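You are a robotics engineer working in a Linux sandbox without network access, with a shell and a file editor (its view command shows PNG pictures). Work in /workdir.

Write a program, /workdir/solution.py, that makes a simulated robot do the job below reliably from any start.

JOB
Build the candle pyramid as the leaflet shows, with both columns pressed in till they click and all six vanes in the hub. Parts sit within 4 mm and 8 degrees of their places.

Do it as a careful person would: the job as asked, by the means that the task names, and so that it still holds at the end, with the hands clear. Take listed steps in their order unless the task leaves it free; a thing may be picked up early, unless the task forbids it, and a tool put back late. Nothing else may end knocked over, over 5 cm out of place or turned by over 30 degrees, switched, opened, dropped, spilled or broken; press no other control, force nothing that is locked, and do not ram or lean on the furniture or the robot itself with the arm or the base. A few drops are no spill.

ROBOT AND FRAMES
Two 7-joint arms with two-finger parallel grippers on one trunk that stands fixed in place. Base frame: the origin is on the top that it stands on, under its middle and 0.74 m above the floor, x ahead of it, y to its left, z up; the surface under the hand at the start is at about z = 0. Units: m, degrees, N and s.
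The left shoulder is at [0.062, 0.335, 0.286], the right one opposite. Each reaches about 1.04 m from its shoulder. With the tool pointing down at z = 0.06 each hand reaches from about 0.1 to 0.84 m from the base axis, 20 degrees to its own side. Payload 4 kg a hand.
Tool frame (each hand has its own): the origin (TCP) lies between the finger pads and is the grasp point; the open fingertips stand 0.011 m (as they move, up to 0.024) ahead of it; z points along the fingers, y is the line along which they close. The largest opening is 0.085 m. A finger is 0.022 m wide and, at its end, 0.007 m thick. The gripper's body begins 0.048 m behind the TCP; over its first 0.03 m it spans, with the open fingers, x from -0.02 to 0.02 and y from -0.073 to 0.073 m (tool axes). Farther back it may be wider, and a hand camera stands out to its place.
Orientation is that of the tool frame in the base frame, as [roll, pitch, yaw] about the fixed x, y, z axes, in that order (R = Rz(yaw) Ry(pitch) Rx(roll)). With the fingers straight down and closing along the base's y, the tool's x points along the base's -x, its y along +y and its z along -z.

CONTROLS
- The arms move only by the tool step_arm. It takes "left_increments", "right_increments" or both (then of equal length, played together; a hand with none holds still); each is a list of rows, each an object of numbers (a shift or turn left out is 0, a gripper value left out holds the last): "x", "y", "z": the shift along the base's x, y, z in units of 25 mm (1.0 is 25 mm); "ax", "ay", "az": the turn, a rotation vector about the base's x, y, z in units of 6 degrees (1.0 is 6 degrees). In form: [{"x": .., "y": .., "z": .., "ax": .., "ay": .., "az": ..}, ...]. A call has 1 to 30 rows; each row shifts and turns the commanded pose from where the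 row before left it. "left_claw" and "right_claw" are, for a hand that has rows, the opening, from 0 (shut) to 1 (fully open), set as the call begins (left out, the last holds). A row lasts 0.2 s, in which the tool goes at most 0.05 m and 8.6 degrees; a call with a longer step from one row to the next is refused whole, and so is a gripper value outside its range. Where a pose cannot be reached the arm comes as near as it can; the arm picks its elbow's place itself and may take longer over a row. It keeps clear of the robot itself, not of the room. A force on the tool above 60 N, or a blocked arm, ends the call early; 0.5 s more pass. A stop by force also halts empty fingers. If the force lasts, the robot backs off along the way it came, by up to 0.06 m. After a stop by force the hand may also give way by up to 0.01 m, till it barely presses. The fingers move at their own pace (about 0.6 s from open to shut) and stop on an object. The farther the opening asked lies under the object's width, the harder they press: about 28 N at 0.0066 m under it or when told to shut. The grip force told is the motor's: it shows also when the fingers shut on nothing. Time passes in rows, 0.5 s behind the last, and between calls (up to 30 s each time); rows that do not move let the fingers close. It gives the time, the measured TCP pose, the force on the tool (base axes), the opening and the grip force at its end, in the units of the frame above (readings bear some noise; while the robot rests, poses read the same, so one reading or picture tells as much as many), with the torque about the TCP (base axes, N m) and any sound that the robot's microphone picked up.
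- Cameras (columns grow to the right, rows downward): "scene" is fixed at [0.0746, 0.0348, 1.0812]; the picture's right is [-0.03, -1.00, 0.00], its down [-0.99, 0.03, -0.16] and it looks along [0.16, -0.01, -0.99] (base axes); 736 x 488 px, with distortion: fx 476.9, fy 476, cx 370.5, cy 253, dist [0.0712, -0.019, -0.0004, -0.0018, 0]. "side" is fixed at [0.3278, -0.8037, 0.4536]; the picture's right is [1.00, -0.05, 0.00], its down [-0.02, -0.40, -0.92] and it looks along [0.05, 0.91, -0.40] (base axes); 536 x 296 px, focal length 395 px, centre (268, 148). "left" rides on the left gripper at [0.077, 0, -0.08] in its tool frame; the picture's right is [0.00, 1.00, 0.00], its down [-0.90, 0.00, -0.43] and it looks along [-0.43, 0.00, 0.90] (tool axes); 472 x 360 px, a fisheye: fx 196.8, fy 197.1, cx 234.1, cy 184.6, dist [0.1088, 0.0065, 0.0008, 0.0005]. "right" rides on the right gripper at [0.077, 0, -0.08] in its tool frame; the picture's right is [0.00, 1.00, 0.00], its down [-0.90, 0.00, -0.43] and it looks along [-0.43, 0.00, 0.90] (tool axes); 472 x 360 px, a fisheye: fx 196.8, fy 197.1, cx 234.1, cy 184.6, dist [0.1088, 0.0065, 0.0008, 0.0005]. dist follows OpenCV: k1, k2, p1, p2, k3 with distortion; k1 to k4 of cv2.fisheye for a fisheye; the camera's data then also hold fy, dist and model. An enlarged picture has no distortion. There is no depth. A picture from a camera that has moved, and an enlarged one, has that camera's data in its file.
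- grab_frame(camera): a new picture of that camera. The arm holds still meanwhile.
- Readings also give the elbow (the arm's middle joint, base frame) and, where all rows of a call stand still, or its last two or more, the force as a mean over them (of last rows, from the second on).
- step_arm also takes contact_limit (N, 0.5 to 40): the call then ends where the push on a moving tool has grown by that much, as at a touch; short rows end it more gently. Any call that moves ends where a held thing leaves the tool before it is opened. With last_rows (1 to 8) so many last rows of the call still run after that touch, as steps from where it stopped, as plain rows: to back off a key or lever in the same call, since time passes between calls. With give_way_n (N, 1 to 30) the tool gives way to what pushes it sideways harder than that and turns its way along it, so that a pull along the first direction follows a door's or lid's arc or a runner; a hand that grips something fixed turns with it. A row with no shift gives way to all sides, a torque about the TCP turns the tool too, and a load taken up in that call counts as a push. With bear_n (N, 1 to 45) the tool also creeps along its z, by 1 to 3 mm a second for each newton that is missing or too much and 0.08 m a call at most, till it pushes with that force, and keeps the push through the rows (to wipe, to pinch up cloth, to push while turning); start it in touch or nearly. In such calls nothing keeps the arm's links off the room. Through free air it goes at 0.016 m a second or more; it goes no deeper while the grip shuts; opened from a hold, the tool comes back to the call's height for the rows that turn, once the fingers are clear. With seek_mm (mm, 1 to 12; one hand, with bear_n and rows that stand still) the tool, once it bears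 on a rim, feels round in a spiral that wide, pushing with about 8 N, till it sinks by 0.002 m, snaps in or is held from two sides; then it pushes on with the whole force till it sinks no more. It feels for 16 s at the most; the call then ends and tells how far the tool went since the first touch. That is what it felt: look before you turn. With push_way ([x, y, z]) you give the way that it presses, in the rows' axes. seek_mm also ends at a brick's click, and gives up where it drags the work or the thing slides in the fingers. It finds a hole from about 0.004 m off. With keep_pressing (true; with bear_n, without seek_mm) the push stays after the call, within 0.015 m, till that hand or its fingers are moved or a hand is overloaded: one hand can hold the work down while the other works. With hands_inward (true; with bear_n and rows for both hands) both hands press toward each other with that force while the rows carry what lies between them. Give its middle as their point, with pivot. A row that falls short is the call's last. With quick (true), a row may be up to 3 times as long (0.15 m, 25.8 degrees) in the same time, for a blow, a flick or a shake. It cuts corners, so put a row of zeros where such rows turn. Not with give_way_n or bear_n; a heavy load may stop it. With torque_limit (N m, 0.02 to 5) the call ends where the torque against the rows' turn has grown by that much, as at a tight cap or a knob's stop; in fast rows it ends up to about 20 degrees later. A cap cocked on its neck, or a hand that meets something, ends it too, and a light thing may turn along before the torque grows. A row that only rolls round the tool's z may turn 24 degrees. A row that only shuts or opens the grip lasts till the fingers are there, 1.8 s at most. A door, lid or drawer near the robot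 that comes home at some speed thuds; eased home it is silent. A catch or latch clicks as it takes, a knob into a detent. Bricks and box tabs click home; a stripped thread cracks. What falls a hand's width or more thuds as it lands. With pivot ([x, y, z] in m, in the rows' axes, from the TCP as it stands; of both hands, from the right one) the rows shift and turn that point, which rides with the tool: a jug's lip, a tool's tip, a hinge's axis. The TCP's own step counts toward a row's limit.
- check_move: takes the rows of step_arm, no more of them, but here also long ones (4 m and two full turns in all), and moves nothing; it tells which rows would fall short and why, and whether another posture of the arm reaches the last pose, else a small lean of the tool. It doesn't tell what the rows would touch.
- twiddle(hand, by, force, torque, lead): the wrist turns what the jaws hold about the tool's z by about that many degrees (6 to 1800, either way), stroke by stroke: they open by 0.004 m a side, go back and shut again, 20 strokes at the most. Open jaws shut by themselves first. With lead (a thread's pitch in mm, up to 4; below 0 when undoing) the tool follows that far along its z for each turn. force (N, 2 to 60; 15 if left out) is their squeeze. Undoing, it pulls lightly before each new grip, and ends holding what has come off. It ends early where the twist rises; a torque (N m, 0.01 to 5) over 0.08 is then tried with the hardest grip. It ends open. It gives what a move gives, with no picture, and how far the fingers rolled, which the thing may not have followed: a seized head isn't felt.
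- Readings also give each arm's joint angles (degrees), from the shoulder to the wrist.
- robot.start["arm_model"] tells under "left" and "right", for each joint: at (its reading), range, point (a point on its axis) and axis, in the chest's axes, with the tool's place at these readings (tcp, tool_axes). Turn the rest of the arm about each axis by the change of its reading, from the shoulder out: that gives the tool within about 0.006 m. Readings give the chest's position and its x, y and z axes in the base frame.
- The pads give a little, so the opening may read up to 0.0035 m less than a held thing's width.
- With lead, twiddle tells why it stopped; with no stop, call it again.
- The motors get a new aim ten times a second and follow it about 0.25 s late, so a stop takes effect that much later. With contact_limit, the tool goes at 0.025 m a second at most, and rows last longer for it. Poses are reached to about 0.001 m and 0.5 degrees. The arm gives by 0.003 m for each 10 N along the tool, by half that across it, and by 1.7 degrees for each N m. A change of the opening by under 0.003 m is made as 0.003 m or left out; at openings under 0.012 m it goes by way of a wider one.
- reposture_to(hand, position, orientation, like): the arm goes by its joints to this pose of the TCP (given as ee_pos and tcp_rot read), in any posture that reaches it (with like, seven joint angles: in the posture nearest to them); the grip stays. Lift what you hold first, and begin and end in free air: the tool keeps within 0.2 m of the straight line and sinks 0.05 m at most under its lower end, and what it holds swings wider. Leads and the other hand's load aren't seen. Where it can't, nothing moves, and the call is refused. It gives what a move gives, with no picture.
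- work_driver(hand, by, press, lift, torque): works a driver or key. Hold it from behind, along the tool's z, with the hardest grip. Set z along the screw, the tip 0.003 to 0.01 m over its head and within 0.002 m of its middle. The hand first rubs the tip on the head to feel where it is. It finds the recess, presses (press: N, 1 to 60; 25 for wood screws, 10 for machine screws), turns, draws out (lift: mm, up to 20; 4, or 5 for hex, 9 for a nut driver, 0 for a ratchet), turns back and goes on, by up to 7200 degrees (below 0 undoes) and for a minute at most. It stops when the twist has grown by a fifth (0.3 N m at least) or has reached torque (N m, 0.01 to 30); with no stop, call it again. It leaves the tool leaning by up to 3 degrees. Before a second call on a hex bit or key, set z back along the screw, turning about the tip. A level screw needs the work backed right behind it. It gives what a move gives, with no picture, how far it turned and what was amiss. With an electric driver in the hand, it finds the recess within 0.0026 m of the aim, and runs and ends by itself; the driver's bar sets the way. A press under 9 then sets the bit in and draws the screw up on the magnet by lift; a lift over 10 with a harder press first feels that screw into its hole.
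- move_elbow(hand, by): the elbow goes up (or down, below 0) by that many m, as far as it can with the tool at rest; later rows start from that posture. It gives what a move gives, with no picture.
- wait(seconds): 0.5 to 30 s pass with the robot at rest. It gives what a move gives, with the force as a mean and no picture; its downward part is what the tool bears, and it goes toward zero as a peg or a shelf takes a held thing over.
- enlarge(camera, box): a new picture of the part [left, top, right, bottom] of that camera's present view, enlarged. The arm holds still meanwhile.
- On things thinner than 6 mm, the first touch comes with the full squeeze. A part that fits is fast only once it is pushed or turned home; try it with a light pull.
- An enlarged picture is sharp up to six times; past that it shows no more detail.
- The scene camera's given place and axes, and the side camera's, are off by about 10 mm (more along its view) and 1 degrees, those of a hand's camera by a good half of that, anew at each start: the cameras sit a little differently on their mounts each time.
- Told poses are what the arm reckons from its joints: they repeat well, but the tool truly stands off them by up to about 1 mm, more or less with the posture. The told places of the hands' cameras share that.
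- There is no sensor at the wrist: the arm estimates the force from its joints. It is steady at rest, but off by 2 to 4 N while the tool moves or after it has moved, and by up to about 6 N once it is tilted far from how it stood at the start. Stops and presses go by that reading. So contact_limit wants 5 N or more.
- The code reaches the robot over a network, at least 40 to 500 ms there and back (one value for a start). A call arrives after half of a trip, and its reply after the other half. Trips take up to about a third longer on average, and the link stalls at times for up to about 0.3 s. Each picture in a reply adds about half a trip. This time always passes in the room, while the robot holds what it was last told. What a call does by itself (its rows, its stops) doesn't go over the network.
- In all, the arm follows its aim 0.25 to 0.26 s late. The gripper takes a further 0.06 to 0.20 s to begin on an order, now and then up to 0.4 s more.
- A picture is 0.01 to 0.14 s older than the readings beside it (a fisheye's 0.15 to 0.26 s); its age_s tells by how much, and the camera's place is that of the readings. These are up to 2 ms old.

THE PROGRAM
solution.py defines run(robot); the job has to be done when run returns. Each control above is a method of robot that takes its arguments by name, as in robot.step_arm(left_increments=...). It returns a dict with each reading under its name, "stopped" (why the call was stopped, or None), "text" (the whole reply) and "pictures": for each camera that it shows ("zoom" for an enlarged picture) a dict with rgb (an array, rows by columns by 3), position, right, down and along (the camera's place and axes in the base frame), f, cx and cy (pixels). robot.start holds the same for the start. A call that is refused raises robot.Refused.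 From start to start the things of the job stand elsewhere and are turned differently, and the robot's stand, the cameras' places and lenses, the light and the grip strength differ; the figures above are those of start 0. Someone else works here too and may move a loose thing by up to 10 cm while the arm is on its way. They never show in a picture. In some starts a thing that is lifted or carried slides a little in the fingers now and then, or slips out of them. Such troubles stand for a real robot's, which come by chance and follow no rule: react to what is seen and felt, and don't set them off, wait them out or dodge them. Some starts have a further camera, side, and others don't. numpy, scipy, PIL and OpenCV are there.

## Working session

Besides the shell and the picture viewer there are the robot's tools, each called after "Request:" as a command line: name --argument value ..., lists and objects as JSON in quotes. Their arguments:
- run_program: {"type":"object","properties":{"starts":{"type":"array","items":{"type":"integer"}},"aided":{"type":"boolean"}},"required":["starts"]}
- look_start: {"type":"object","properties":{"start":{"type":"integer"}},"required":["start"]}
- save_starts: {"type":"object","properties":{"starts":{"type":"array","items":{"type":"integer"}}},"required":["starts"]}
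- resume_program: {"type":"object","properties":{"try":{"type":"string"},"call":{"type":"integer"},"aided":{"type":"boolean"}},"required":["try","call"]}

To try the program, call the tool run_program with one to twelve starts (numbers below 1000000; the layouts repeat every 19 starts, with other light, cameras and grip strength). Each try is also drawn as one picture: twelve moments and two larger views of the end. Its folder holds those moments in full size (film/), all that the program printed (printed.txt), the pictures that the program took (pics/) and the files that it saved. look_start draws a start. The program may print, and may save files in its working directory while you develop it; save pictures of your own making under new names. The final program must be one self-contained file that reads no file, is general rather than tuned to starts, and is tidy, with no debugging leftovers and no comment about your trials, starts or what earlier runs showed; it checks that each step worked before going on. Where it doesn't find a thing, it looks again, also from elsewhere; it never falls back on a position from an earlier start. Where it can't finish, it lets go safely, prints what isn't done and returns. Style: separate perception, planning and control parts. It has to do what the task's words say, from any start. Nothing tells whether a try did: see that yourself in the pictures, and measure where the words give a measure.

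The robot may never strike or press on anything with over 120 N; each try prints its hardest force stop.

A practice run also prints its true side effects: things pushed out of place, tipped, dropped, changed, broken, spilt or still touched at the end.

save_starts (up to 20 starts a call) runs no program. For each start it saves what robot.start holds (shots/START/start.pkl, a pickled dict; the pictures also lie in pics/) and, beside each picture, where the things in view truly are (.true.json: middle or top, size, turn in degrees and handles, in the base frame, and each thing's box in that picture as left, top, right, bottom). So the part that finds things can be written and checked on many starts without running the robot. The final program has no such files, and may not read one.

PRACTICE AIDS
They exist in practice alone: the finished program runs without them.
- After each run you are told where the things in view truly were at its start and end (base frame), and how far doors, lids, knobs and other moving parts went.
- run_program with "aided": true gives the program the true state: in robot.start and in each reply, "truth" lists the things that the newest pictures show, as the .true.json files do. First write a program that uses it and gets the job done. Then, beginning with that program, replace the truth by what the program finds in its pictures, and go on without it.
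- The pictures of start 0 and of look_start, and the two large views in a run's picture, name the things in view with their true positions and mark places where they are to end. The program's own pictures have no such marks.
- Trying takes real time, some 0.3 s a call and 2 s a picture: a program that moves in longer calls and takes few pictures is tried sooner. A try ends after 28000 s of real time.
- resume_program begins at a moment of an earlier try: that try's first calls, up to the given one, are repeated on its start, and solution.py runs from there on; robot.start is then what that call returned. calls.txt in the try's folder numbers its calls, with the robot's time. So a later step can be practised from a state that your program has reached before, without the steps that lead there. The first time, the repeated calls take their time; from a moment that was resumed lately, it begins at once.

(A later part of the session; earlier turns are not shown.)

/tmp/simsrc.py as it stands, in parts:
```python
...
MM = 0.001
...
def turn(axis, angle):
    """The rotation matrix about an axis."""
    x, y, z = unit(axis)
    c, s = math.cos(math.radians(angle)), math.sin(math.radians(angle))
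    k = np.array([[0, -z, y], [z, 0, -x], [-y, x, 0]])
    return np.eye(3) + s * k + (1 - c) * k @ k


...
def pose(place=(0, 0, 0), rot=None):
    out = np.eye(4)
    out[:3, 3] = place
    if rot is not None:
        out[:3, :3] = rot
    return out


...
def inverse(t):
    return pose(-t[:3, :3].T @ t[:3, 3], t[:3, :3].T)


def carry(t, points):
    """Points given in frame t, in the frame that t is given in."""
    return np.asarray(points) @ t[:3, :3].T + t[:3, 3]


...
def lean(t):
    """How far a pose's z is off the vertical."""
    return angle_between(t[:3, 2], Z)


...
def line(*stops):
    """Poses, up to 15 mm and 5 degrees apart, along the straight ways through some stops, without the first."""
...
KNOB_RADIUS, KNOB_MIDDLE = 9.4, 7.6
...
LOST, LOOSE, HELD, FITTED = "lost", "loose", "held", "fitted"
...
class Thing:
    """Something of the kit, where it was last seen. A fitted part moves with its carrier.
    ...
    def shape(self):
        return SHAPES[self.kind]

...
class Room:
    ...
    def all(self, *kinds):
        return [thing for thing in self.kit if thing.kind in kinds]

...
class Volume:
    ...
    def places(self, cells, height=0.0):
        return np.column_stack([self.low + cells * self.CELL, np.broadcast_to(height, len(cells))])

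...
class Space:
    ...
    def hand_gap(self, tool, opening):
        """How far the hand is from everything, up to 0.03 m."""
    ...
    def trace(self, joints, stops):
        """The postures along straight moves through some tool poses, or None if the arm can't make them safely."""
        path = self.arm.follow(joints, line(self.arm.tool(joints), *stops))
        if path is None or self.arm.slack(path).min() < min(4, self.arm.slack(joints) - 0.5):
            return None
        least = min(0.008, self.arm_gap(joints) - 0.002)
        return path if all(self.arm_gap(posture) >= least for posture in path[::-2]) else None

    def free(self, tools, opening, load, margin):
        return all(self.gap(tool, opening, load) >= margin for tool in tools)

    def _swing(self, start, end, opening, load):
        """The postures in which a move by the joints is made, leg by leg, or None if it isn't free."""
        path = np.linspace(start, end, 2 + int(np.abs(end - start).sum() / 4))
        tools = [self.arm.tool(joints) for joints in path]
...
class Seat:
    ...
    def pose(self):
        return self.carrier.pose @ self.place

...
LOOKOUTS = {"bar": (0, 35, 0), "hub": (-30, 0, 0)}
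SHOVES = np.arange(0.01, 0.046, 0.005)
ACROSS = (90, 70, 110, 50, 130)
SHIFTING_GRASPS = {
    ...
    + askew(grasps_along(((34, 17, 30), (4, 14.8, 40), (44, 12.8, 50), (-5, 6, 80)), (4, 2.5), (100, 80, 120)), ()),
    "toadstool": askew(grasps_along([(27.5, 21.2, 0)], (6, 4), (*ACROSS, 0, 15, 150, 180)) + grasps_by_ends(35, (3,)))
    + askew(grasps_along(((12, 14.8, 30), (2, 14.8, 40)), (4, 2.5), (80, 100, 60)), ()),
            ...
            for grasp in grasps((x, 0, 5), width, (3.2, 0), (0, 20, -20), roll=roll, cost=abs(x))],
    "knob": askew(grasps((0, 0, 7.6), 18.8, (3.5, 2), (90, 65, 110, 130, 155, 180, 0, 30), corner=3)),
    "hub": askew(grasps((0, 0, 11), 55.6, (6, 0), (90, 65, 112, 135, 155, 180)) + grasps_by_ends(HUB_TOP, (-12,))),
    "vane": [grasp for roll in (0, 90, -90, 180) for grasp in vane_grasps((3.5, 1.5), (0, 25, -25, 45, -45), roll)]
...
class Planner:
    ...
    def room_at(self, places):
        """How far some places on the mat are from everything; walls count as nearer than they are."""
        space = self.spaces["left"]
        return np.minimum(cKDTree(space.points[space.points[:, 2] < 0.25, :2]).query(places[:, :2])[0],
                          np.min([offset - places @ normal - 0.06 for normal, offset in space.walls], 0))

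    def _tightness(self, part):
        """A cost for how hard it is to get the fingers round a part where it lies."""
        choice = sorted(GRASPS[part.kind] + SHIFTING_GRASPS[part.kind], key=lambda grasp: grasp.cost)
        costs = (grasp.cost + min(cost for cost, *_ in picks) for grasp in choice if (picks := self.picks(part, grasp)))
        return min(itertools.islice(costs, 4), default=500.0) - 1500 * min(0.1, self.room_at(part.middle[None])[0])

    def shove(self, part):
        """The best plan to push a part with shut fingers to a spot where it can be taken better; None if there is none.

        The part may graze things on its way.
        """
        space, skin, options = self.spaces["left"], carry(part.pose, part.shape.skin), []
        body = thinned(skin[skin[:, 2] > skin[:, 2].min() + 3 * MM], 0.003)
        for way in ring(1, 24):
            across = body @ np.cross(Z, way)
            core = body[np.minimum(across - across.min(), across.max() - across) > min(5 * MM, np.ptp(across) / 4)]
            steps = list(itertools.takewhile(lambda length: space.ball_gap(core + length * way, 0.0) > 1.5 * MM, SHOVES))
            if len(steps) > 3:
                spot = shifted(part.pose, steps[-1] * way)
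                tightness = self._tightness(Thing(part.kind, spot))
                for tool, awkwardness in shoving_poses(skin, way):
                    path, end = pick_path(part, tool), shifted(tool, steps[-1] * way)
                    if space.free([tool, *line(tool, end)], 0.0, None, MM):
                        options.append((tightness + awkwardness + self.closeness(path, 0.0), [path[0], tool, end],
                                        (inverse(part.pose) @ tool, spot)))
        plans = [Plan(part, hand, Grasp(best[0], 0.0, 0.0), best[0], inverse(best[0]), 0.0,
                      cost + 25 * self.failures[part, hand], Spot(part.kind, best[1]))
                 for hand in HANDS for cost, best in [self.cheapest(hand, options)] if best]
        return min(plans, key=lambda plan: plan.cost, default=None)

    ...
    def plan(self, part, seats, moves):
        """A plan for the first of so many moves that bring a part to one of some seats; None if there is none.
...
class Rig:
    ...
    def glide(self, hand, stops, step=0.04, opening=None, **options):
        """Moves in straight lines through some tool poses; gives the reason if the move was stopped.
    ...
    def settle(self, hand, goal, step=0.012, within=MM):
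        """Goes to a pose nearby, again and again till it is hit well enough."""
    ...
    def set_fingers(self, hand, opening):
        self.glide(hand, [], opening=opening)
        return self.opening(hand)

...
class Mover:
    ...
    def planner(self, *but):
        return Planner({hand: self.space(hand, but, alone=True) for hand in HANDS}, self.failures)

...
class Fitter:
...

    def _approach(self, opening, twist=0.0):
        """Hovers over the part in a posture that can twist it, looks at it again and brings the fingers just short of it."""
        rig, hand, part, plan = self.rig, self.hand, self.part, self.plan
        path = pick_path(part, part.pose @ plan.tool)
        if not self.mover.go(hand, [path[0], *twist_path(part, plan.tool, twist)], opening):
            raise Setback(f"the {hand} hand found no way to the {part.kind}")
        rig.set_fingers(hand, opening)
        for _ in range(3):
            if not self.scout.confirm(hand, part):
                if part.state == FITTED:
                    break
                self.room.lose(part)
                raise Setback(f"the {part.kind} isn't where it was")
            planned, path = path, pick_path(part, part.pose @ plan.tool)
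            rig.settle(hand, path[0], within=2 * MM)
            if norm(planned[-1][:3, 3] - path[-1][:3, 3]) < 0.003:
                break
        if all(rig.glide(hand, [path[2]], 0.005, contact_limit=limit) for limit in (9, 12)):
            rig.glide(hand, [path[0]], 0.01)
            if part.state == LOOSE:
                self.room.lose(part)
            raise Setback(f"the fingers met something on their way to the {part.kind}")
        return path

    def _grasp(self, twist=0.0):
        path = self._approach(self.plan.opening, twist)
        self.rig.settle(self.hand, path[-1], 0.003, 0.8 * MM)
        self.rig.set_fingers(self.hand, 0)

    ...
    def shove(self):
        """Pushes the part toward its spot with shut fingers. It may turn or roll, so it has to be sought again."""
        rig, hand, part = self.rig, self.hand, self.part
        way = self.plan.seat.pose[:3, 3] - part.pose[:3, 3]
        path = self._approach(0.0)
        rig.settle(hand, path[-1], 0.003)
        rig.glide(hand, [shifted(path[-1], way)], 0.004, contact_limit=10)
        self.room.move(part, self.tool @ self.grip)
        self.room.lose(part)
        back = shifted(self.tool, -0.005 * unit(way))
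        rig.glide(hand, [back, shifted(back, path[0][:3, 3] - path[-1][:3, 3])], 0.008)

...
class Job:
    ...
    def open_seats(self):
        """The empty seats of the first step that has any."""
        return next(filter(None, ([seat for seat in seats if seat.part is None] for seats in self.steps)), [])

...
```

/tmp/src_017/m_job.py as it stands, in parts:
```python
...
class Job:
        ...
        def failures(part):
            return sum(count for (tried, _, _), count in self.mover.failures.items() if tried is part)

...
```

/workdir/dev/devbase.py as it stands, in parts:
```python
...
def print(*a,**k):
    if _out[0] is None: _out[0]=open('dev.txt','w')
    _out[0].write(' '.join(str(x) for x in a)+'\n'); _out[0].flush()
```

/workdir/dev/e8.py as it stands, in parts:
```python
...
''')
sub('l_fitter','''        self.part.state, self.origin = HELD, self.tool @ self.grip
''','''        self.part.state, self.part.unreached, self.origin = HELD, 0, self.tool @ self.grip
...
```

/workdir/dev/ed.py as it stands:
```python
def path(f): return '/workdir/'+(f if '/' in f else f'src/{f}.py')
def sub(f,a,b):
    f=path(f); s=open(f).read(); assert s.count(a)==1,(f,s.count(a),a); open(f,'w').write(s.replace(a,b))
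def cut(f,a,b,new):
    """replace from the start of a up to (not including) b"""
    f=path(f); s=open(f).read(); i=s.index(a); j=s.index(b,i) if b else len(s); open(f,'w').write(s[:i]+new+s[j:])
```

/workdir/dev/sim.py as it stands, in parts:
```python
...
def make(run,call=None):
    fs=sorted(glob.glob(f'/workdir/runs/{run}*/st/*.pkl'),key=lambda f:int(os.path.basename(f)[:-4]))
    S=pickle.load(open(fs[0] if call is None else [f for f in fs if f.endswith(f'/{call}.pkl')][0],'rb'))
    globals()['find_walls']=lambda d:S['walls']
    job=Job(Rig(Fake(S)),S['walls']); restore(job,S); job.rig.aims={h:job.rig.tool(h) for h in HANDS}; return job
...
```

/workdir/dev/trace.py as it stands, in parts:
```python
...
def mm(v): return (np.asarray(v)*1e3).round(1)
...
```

```bash
cd /workdir/dev; cat > /tmp/e.py <<'EOF'
from ed import *
sub('h_grasp','(90, 65, 110, 130, 155, 180, 0, 30), corner=3))','(90, 65, 110, 130, 155, 180, 205, 220, 235, 0, 30), corner=3))')
sub('h_grasp','(90, 65, 112, 135, 155, 180))','(90, 65, 112, 135, 155, 180, 205, 225))')
sub('h_grasp','(*ACROSS, 0, 15, 150, 180))','(*ACROSS, 0, 15, 150, 180, 210))')
sub('h_grasp','''SHOVES = np.arange(0.01, 0.046, 0.005)
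''','''SHOVES, PEEP = np.arange(0.01, 0.046, 0.005), 0.05
''')
sub('h_grasp','''        """How far some places on the mat are from everything; walls count as nearer than they are."""
        space = self.spaces["left"]
        return np.minimum(cKDTree(space.points[space.points[:, 2] < 0.25, :2]).query(places[:, :2])[0],
                          np.min([offset - places @ normal - 0.06 for normal, offset in space.walls], 0))
''','''        """How far some places on the mat are from everything; walls and the top's near edge count as nearer than they are."""
        space = self.spaces["left"]
        things = cKDTree(space.points[space.points[:, 2] < 0.25, :2]).query(places[:, :2])[0]
        return np.min([things, places[:, 0], *(offset - places @ normal - 0.06 for normal, offset in space.walls)], 0)
''')
sub('h_grasp','''        The part may graze things on its way.
        """
        space, skin, options = self.spaces["left"], carry(part.pose, part.shape.skin), []
''','''        The fingers open to PEEP for a look at the part first. It may graze things on its way. Failures vary the choice.
        """
        space, skin, options = self.spaces["left"], carry(part.pose, part.shape.skin), []
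        chance = np.random.default_rng(self.failures[part])
''')
sub('h_grasp','''                tightness = self._tightness(Thing(part.kind, spot))
''','''                tightness = self._tightness(Thing(part.kind, spot)) + chance.uniform(0, 10 * self.failures[part])
''')
sub('h_grasp','''                    if space.free([tool, *line(tool, end)], 0.0, None, MM):
''','''                    if space.free([tool, *line(tool, end)], 0.0, None, MM) and space.hand_gap(path[0], PEEP) > 3 * MM:
''')
sub('h_grasp','''best[0], inverse(best[0]), 0.0,
''','''best[0], inverse(best[0]), PEEP,
''')
sub('l_fitter','''    def _approach(self, opening, twist=0.0):
        """Hovers over the part in a posture that can twist it, looks at it again and brings the fingers just short of it."""
''','''    def _hover(self, opening, twist=0.0):
        """Hovers over the part in a posture that can twist it, and looks at it again; gives the path to it."""
''')
sub('l_fitter','''                break
        if all(rig.glide(hand, [path[2]], 0.005, contact_limit=limit) for limit in (9, 12)):
''','''                break
        return path

    def _approach(self, path):
        """Brings the fingers just short of a path's end."""
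        rig, hand, part = self.rig, self.hand, self.part
        if all(rig.glide(hand, [path[2]], 0.005, contact_limit=limit) for limit in (9, 12)):
''')
sub('l_fitter','''on their way to the {part.kind}")
        return path
''','''on their way to the {part.kind}")
''')
sub('l_fitter','''        path = self._approach(self.plan.opening, twist)
''','''        path = self._hover(self.plan.opening, twist)
        self._approach(path)
''')
sub('l_fitter','''        path = self._approach(0.0)
        rig.settle(hand, path[-1], 0.003)
''','''        path = self._hover(self.plan.opening)
        rig.set_fingers(hand, 0)
        self._approach(path)
        rig.settle(hand, path[-1], 0.003)
''')
sub('l_fitter','''        path = self._approach(0.0)
        rig.settle(hand, backed''','''        path = self._hover(0.0)
        self._approach(path)
        rig.settle(hand, backed''')
EOF
PYTHONPATH=.:$PYTHONPATH python3 /tmp/e.py; cat > /tmp/k.py <<'EOF'
import sys; A=sys.argv[1:]; sys.argv=sys.argv[:1]
exec(open('/workdir/dev/sim.py').read().split("if __name__")[0])
job=make('028_start63',592); part,=[k for k in job.room.all('knob') if k.state==LOOSE]; seats=job.open_seats()
pl=job.mover.planner(part)
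for ln,hd in eval(A[0]):
    R=turn(Z,hd)@turn(Y,ln); part.pose=pose([-.006,-.435,.0093],R)@pose(-KNOB_MIDDLE*MM*Z)
    t=time.process_time(); p=next(filter(None,(pl.plan(part,seats,m) for m in (1,2,3,4,5))),None)
    print('lean',ln,hd,p and (p.hand,round(p.grasp.cost),round(p.cost),'to lean %.0f'%lean(p.seat.pose)),'%.0f s'%(time.process_time()-t),end=' ')
    if not p or ln==165:
        p=pl.shove(part); print('shove',p and (mm(p.seat.pose[:3,3]-part.pose[:3,3]),round(p.cost)),'%.0f s'%(time.process_time()-t),end='')
    print(flush=True)
EOF
python3 /tmp/k.py "[(165,170),(155,170),(175,170),(155,80),(155,-10),(130,40),(130,130),(130,220),(130,310)]" > /tmp/o1.txt 2>&1 & python3 /tmp/k.py "[(l,h) for l in (90,50) for h in (0,45,90,135,180,225,270,315)]" > /tmp/o2.txt 2>&1; wait; cat /tmp/o1.txt /tmp/o2.txt
```

```text
lean 165 170 ('right', 162, 267, 'to lean 140') 48 s shove (array([-33.8,  -9.1,   0. ]), 724) 100 s
lean 155 170 None 4 s shove (array([-33.8,  -9.1,   0. ]), 724) 34 s
lean 175 170 ('right', 85, 239, 'to lean 92') 5 s 
lean 155 80 None 4 s shove (array([-33.8,  -9.1,   0. ]), 724) 35 s
lean 155 -10 None 4 s shove (array([-33.8,  -9.1,   0. ]), 723) 35 s
lean 130 40 None 3 s shove (array([-33.8,  -9.1,   0. ]), 723) 26 s
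lean 130 130 ('right', 80, 204, 'to lean 140') 2 s 
lean 130 220 None 2 s shove (array([-33.8,  -9.1,   0. ]), 724) 21 s
lean 130 310 ('right', 73, 212, 'to lean 92') 1 s 
lean 90 0 None 39 s shove (array([-33.8,  -9.1,   0. ]), 722) 62 s
lean 90 45 None 2 s shove (array([-33.8,  -9.1,   0. ]), 723) 22 s
lean 90 90 None 2 s shove (array([-33.8,  -9.1,   0. ]), 724) 18 s
lean 90 135 ('right', 157, 297, 'to lean 92') 1 s 
lean 90 180 None 2 s shove (array([-33.8,  -9.1,   0. ]), 737) 17 s
lean 90 225 None 2 s shove (array([-33.8,  -9.1,   0. ]), 725) 18 s
lean 90 270 None 2 s shove (array([-33.8,  -9.1,   0. ]), 724) 19 s
lean 90 315 ('right', 101, 223, 'to lean 26') 1 s 
lean 50 0 None 2 s shove (array([-33.8,  -9.1,   0. ]), 723) 16 s
lean 50 45 None 2 s shove (array([-33.8,  -9.1,   0. ]), 723) 19 s
lean 50 90 ('right', 58, 151, 'to lean 92') 2 s 
lean 50 135 None 2 s shove (array([-33.8,  -9.1,   0. ]), 724) 21 s
lean 50 180 ('right', 58, 154, 'to lean 92') 2 s 
lean 50 225 None 2 s shove (array([-33.8,  -9.1,   0. ]), 724) 20 s
lean 50 270 None 2 s shove (array([-33.8,  -9.1,   0. ]), 724) 16 s
lean 50 315 ('right', 8, 132, 'to lean 0') 0 s 
```

```bash
cd /workdir/dev; cat > /tmp/k2.py <<'EOF'
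import sys; sys.argv=sys.argv[:1]
exec(open('/workdir/dev/sim.py').read().split("if __name__")[0])
ims=[]
for run in ('028_start63','029_start68','029_start71','029_start75'):
    job=make(run); C=job.room.clutter; im=np.full((560,900,3),255,np.uint8)
    px=lambda p:(int(380-p[1]*600),int(480-p[0]*600))
    for p in C[np.argsort(C[:,2])]: cv2.circle(im,px(p),2,[int(v) for v in cv2.applyColorMap(np.uint8([[min(255,p[2]*1500)]]),cv2.COLORMAP_JET)[0,0]],-1)
    for t in job.room.things:
        for p in carry(t.pose,t.shape.skin[::5]): cv2.circle(im,px(p),1,(0,0,0),-1)
    for y in(.335,-.335): cv2.circle(im,px((.062,y)),36,(0,0,0),1)
    cv2.circle(im,px((-.006,-.435)),6,(255,0,255),-1); cv2.line(im,px((0,1)),px((0,-1)),(150,150,150)); ims.append(im)
cv2.imwrite('/workdir/view/a.png',np.vstack([np.hstack(ims[:2]),np.hstack(ims[2:])]))
EOF
python3 /tmp/k2.py; sed -n 1,150p ../src/f_find.py
```

```text
# ======================================================================================================================
# Perception 3: finding the parts by their colours, and checking them by their edges
# ======================================================================================================================

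COLOURS = ("mat", "wood", "brown", "red", "green", "white")
LEAFLET_REACH = 0.24


def ramp(value, low, high):
    return np.clip((value - low) / (high - low), 0, 1)


def colour_shares(rgb, mat):
    """How much some colours look like each of COLOURS, from 0 to 1."""
    clipped = ramp(rgb.max(-1), 236, 250)
    red, green, blue = np.moveaxis(rgb * (np.array([0.85, 1, 0.82]) / mat).astype(np.float32), -1, 0)
    top = np.maximum(np.maximum(red, green), blue) + 0.03
    warm, yellow = (red - green) / top, (green - blue) / top
    scarlet = ramp(warm, 0.14, 0.26) * ramp(yellow - 0.3 * warm, 0.06, 0.0)
    timber = ramp(warm, -0.03, 0.04) * ramp(warm + yellow, 0.12, 0.24) * (1 - scarlet)
    pale = ramp(yellow - warm + 0.3 * (top - 1.2), -0.04, 0.08)
    fir = ramp(warm, -0.22, -0.32)
    return np.stack([ramp(warm, -0.03, -0.08) * (1 - fir) * ramp(yellow, 0.02, 0.08) * (1 - clipped),
                     np.maximum(timber * pale, clipped * (1 - scarlet) * ramp(warm, 0.2, 0.12)),
                     timber * (1 - pale), scarlet, fir,
                     np.maximum(ramp(warm, -0.09, -0.04), clipped) * ramp(yellow + np.maximum(warm, 0), 0.26, 0.16)
                     * ramp(top, 0.25, 0.45)], -1)


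class Volume:
    """The colours that some pictures show, on average, through each cell of a box over the mat."""

    CELL, LEVEL = 2.5 * MM, 5 * MM

    def __init__(self, pictures, mats, low, high, top=0.155):
        self.pictures, self.heights = pictures, np.arange(0, top, self.LEVEL)
        self.low = np.floor(low[:2] / (2 * self.CELL)) * 2 * self.CELL
        self.count = np.ceil((high[:2] - self.low) / self.CELL).astype(int)
        images = []
        for picture in pictures:
            shares = colour_shares(picture.smooth / np.float32(Picture.GRAIN), mats[picture.hand])
            clear = ~picture.covered()[..., None]
            images.append((np.dstack([shares, clear]) * clear * 255).astype(np.uint8))
        self.colours = np.zeros((len(self.heights), *self.count, len(COLOURS)), np.uint8)
        self.free, self.seen = (np.zeros(self.colours.shape[:3], bool) for _ in range(2))
        for level, height in enumerate(self.heights):
            total = np.zeros((*self.count, len(COLOURS) + 1), np.uint16)
            for picture, image in zip(pictures, images):
                flat = self._flatten(picture, image, height)
                total += flat
                self.free[level] |= flat[..., 0] > 200
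            self.seen[level] = total[..., -1] > 200
            self.colours[level] = total[..., :-1] * np.float32(255) / np.maximum(total[..., -1:], 300)

    def _homography(self, picture, height):
        """The matrix that takes the cells at some height to their pixels in a picture."""
        cells = np.array([[0, self.CELL, self.low[0]], [self.CELL, 0, self.low[1]], [0, 0, height], [0, 0, 1]])
        lens = np.array([[picture.focal, 0, picture.centre[0]], [0, picture.focal, picture.centre[1]], [0, 0, 1]])
        return lens @ through(picture.chain)[:3] @ cells

    def _flatten(self, picture, image, height):
        """An image of a picture, laid on the cells of one level."""
        return cv2.warpPerspective(image, self._homography(picture, height), self.count[::-1].tolist(),
                                   flags=cv2.INTER_LINEAR | cv2.WARP_INVERSE_MAP)

    def places(self, cells, height=0.0):
        return np.column_stack([self.low + cells * self.CELL, np.broadcast_to(height, len(cells))])

    def mat(self):
        """Points of the bare mat."""
        return self.places(np.argwhere(ndimage.binary_opening(self.colours[0, ..., 0] > 150, iterations=2)))

    def share(self, cells, points, colours):
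        """For each cell, how much some points round it show their colours."""
        steps = np.round(points / [self.CELL, self.CELL, self.LEVEL]).astype(int)
        x, y = (np.clip(cells[:, k, None] + steps[:, k], 0, self.count[k] - 1) for k in (0, 1))
        return self.colours[np.clip(steps[:, 2], 0, len(self.heights) - 1), x, y, colours] / np.float32(255)

    def propose(self, kind, most):
        """The poses in which the colours best match a kind of part, as (match, pose)."""
        found = []
        for roll, pitch in RESTS[kind]:
            period = 360 if pitch % 180 else OUTLINE_PERIODS.get(kind, 1)
            for level in (0.0,) if kind in ("base", "holder", "rack") else (0.0, 0.009, 0.018):
                found += self._match(SHAPES[kind], resting(kind, roll, pitch, level), period, most, 1 - 3 * level)
        return sorted(found, key=lambda entry: -entry[0])

    def _match(self, shape, rest, period, most, worth):
        inner, outer, colours, weights = template(shape, rest)
        key = np.flatnonzero(colours == np.bincount(colours).argmax())
        anchor = key[(norm(inner[key, :2]) - 0.01 * inner[key, 2]).argmin()]
        level = min(round(inner[anchor, 2] / self.LEVEL), len(self.heights) - 1)
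        stride = 1 if shape.radius < 0.03 else 2 if shape.radius < 0.11 else 3
        marks = np.argwhere(self.colours[level, ::stride, ::stride, colours[anchor]] > 90) * stride
        best, yaws = np.zeros(self.count, np.float32), np.zeros(self.count, np.float32)
        for yaw in np.arange(0, period, 15 if shape.radius < 0.03 else 7.5):
            inside, outside = inner @ turn(Z, yaw).T, outer @ turn(Z, yaw).T
            cells = np.clip(marks - np.round(inside[anchor, :2] / self.CELL).astype(int), 0, self.count - 1)
            cells = cells[self.share(cells, inside[::6], colours[::6]).mean(1) > 0.25]
            score = (self.share(cells, inside, colours) - 0.9 * self.share(cells, outside, colours)) @ weights
            better = score > best[tuple(cells.T)]
            best[tuple(cells[better].T)], yaws[tuple(cells[better].T)] = score[better], yaw
        peaks = np.argwhere((best > 0.2) & (best == ndimage.maximum_filter(best, 9)))
        peaks = peaks[np.argsort(-best[tuple(peaks.T)])[:most]]
        return [(worth * best[tuple(cell)], pose(place, turn(Z, yaws[tuple(cell)])) @ rest)
                for cell, place in zip(peaks, self.places(peaks))]

    def _distances(self, walls):
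        places = self.places(np.argwhere(np.ones(self.count))).reshape(*self.count, 3)
        return [offset - places @ normal for normal, offset in walls]

    def _hull(self, heights, walls):
        """Points on the outside of what stands that high on the cells, within the walls."""
        full = ndimage.maximum_filter(heights, 2)[::2, ::2, None] > np.arange(0.1 * MM, 0.29, self.LEVEL)
        inside = np.min(self._distances(walls), 0)[::2, ::2, None] > 0.012
        cells = np.argwhere(full & ~ndimage.binary_erosion(full, border_value=1) & inside)
        return self.places(2 * cells[:, :2] - 0.5, (cells[:, 2] + 1) * self.LEVEL)

    def _ceilings(self, free):
        """For each cell, the height of its lowest free level."""
        return np.where(np.any(free, 0), np.argmax(free, 0) * self.LEVEL, 1.0)

    def clutter(self, known, walls):
        """Points on all that stands on the mat and is none of the known (shape, pose). Leaflets lean on the back wall."""
        taken = np.zeros(self.count, np.uint8)
        for shape, where in known:
            for solid in shape.solids:
                cells = (carry(where, solid.corners)[:, :2] - self.low) / self.CELL
                cv2.fillConvexPoly(taken, cv2.convexHull(cells[:, ::-1].round().astype(np.int32)), 1)
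        ground = ~self.free[0] & self.seen[0] & (ndimage.distance_transform_edt(1 - taken) * self.CELL > 0.008)
        ground = ndimage.binary_opening(ground, np.ones((3, 3)))
        sheet = ndimage.uniform_filter(self.colours[0, ..., COLOURS.index("white")] / 255 * ground, 25) > 0.3
        sheet = np.maximum.accumulate(sheet & (self._distances(walls)[0] < LEAFLET_REACH), 0)
        ground |= ndimage.binary_erosion(sheet, iterations=8)
        paper = ndimage.binary_dilation(sheet, iterations=8) & ground
        tallest = np.where(paper, np.minimum(2.1 * self.CELL * np.cumsum(paper, 0) + 0.012, 0.28), 0.13)
        heights = np.minimum(tallest, np.where(sheet, 1.0, self._ceilings(self.free))) * ground
        return self._hull(ndimage.grey_opening(heights, 3), walls)

    def _surfaces(self):
        """For each cell, the level at which all pictures show the same edges round it; -1 where there is none."""
        def mean(values):
            return cv2.blur(values, (9, 9))

        images = [np.dstack([cv2.GaussianBlur(p.smooth[..., 1] / np.float32(p.GRAIN), (0, 0), 1.2), ~p.covered()])
                  for p in self.pictures]
        scores = []
        for height in self.heights:
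```

View /workdir/view/a.png

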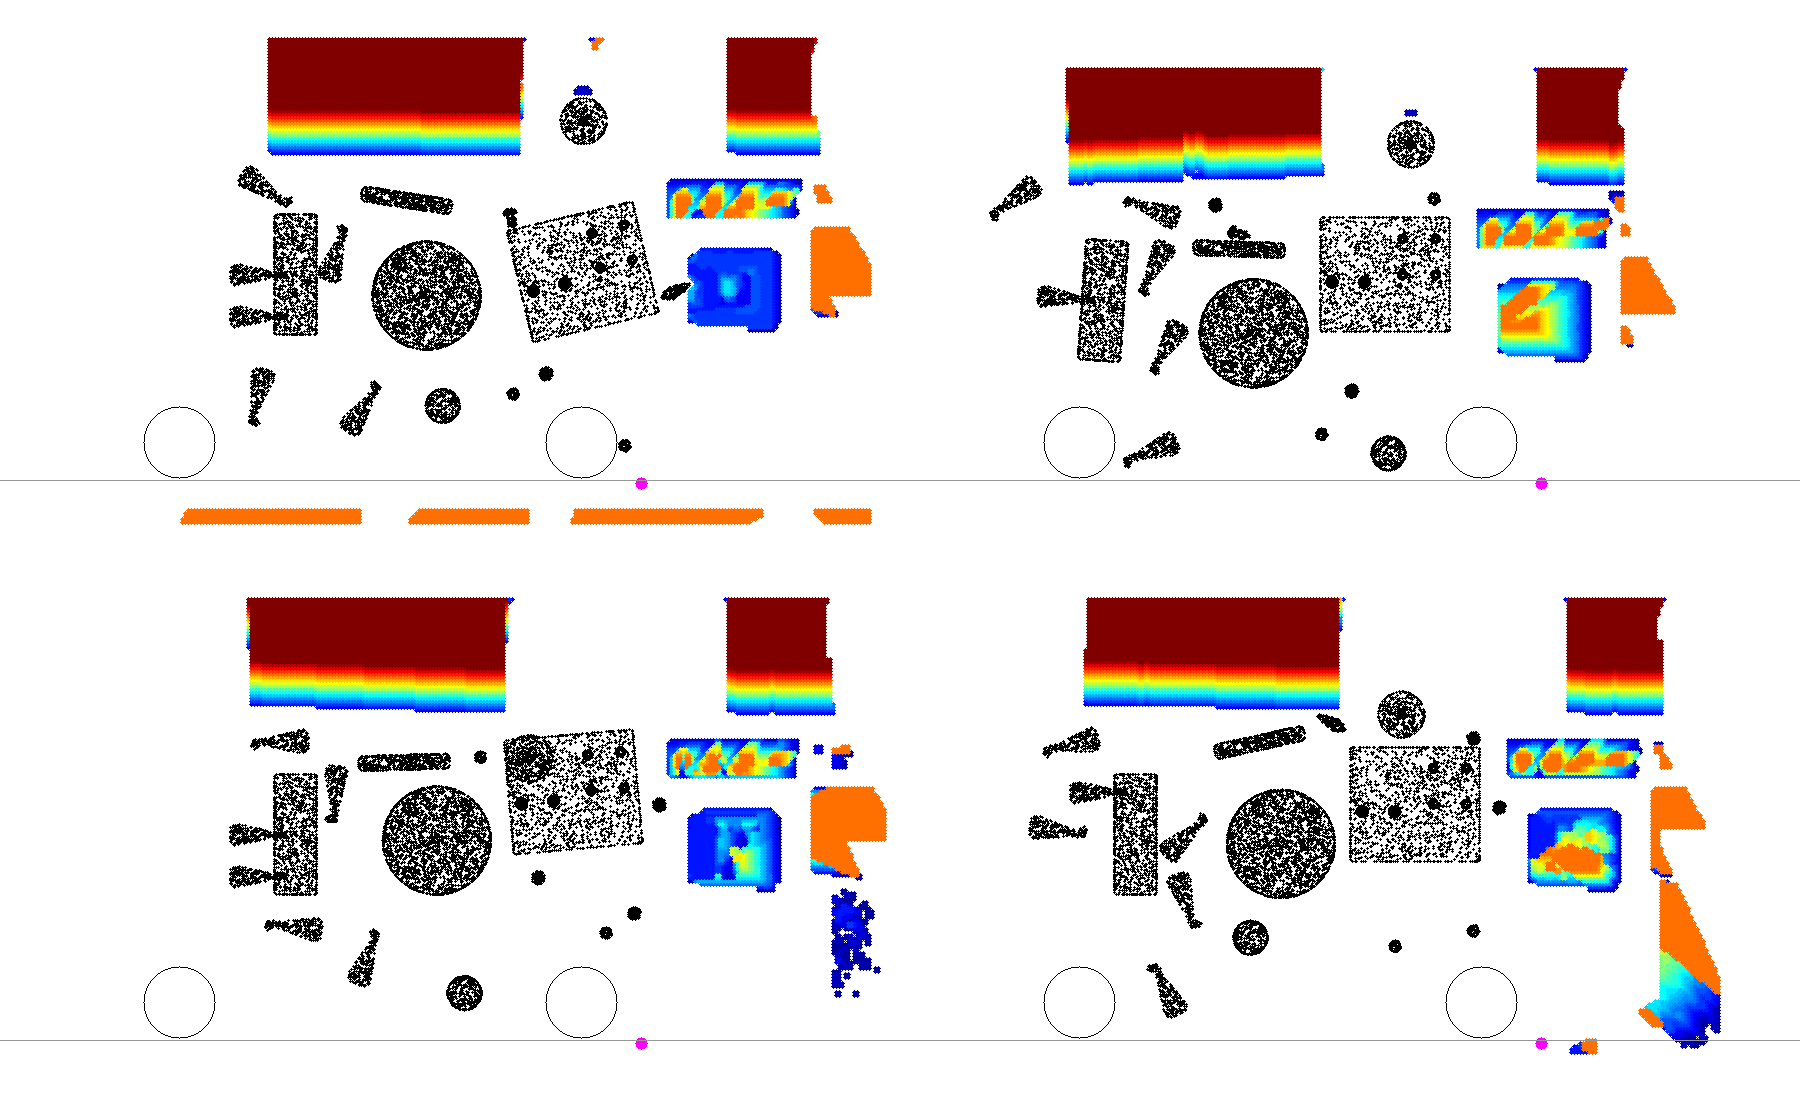

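```bash
cd /workdir; ls; wc -l src/*.py; cat /tmp/k.py; grep -n "clutter\|_bounds\|def _hull" src/*.py
```

```text
dev
pics
runs
shots
solution.py
src
start0
view
   149 src/a_geometry.py
   154 src/b_shapes_core.py
   146 src/c_kit.py
   254 src/d_fit.py
   149 src/e_room.py
   443 src/f_find.py
   309 src/g_motion.py
   508 src/h_grasp.py
   164 src/i_control.py
   109 src/j_mover.py
   219 src/k_scout.py
   310 src/l_fitter.py
   199 src/m_job.py
  3113 total
import sys; A=sys.argv[1:]; sys.argv=sys.argv[:1]
exec(open('/workdir/dev/sim.py').read().split("if __name__")[0])
job=make('028_start63',592); part,=[k for k in job.room.all('knob') if k.state==LOOSE]; seats=job.open_seats()
pl=job.mover.planner(part)
for ln,hd in eval(A[0]):
    R=turn(Z,hd)@turn(Y,ln); part.pose=pose([-.006,-.435,.0093],R)@pose(-KNOB_MIDDLE*MM*Z)
    t=time.process_time(); p=next(filter(None,(pl.plan(part,seats,m) for m in (1,2,3,4,5))),None)
    print('lean',ln,hd,p and (p.hand,round(p.grasp.cost),round(p.cost),'to lean %.0f'%lean(p.seat.pose)),'%.0f s'%(time.process_time()-t),end=' ')
    if not p or ln==165:
        p=pl.shove(part); print('shove',p and (mm(p.seat.pose[:3,3]-part.pose[:3,3]),round(p.cost)),'%.0f s'%(time.process_time()-t),end='')
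    print(flush=True)
src/e_room.py:84:    """The walls, the camera's mast, the things of the kit, and the clutter that is none of these."""
src/e_room.py:91:        self.clutter = self.spot(x, y, np.clip(0.37 - x, 0.195, 0.28))
src/e_room.py:137:        """Forgets the clutter that a thing had been taken for."""
src/e_room.py:138:        near = cKDTree(carry(thing.pose, thing.shape.skin)[:, :2]).query(self.clutter[:, :2], distance_upper_bound=0.012)[0]
src/e_room.py:139:        self.clutter = self.clutter[np.isinf(near) | (self.clutter[:, 2] > thing.corners[:, 2].max() + 0.03)]
src/e_room.py:145:        return [(MAST.skin, 0.014), (self.clutter, self.CLUTTER_RADIUS),
src/f_find.py:114:    def _hull(self, heights, walls):
src/f_find.py:125:    def clutter(self, known, walls):
src/f_find.py:157:    def trimmed(self, clutter, walls):
src/f_find.py:158:        """Some points of clutter, with what the pictures look through to a lower surface cut away; leaflets are spared."""
src/f_find.py:167:        cells, heights = np.round((clutter[:, :2] - self.low) / self.CELL + 0.5).astype(int), np.zeros(self.count)
src/f_find.py:169:        np.maximum.at(heights, tuple(cells[within].T), clutter[within, 2])
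src/f_find.py:170:        return np.vstack([clutter[~within], self._hull(np.minimum(heights, ndimage.maximum_filter(ceilings, 2)), walls)])
src/k_scout.py:43:    def _bounds(self):
src/k_scout.py:47:        """Finds the boards, calibrates the cameras on them, and then finds the parts, the walls and the clutter."""
src/k_scout.py:50:        volume = Volume(pictures, self.mats, *self._bounds(), top=0.025)
src/k_scout.py:68:        volume = Volume(pictures, self.mats, *self._bounds())
src/k_scout.py:72:        room.clutter = volume.clutter(room.blockers() + feet, room.walls)
src/k_scout.py:105:        self._update(self._overview(turned_by), *self._bounds())
src/k_scout.py:108:        """Looks for lost things round a place on the top, and at how high the clutter stands there."""
src/k_scout.py:115:                room.clutter = volume.trimmed(room.clutter, room.walls)
src/k_scout.py:118:        """Looks closely at the clutter that seems to tower over some parts; from afar it looks higher than it is."""
src/k_scout.py:121:            tall = self.room.clutter[(self.room.clutter[:, 2] > 0.05) & (to_back - self.room.clutter @ back > LEAFLET_REACH)]
```

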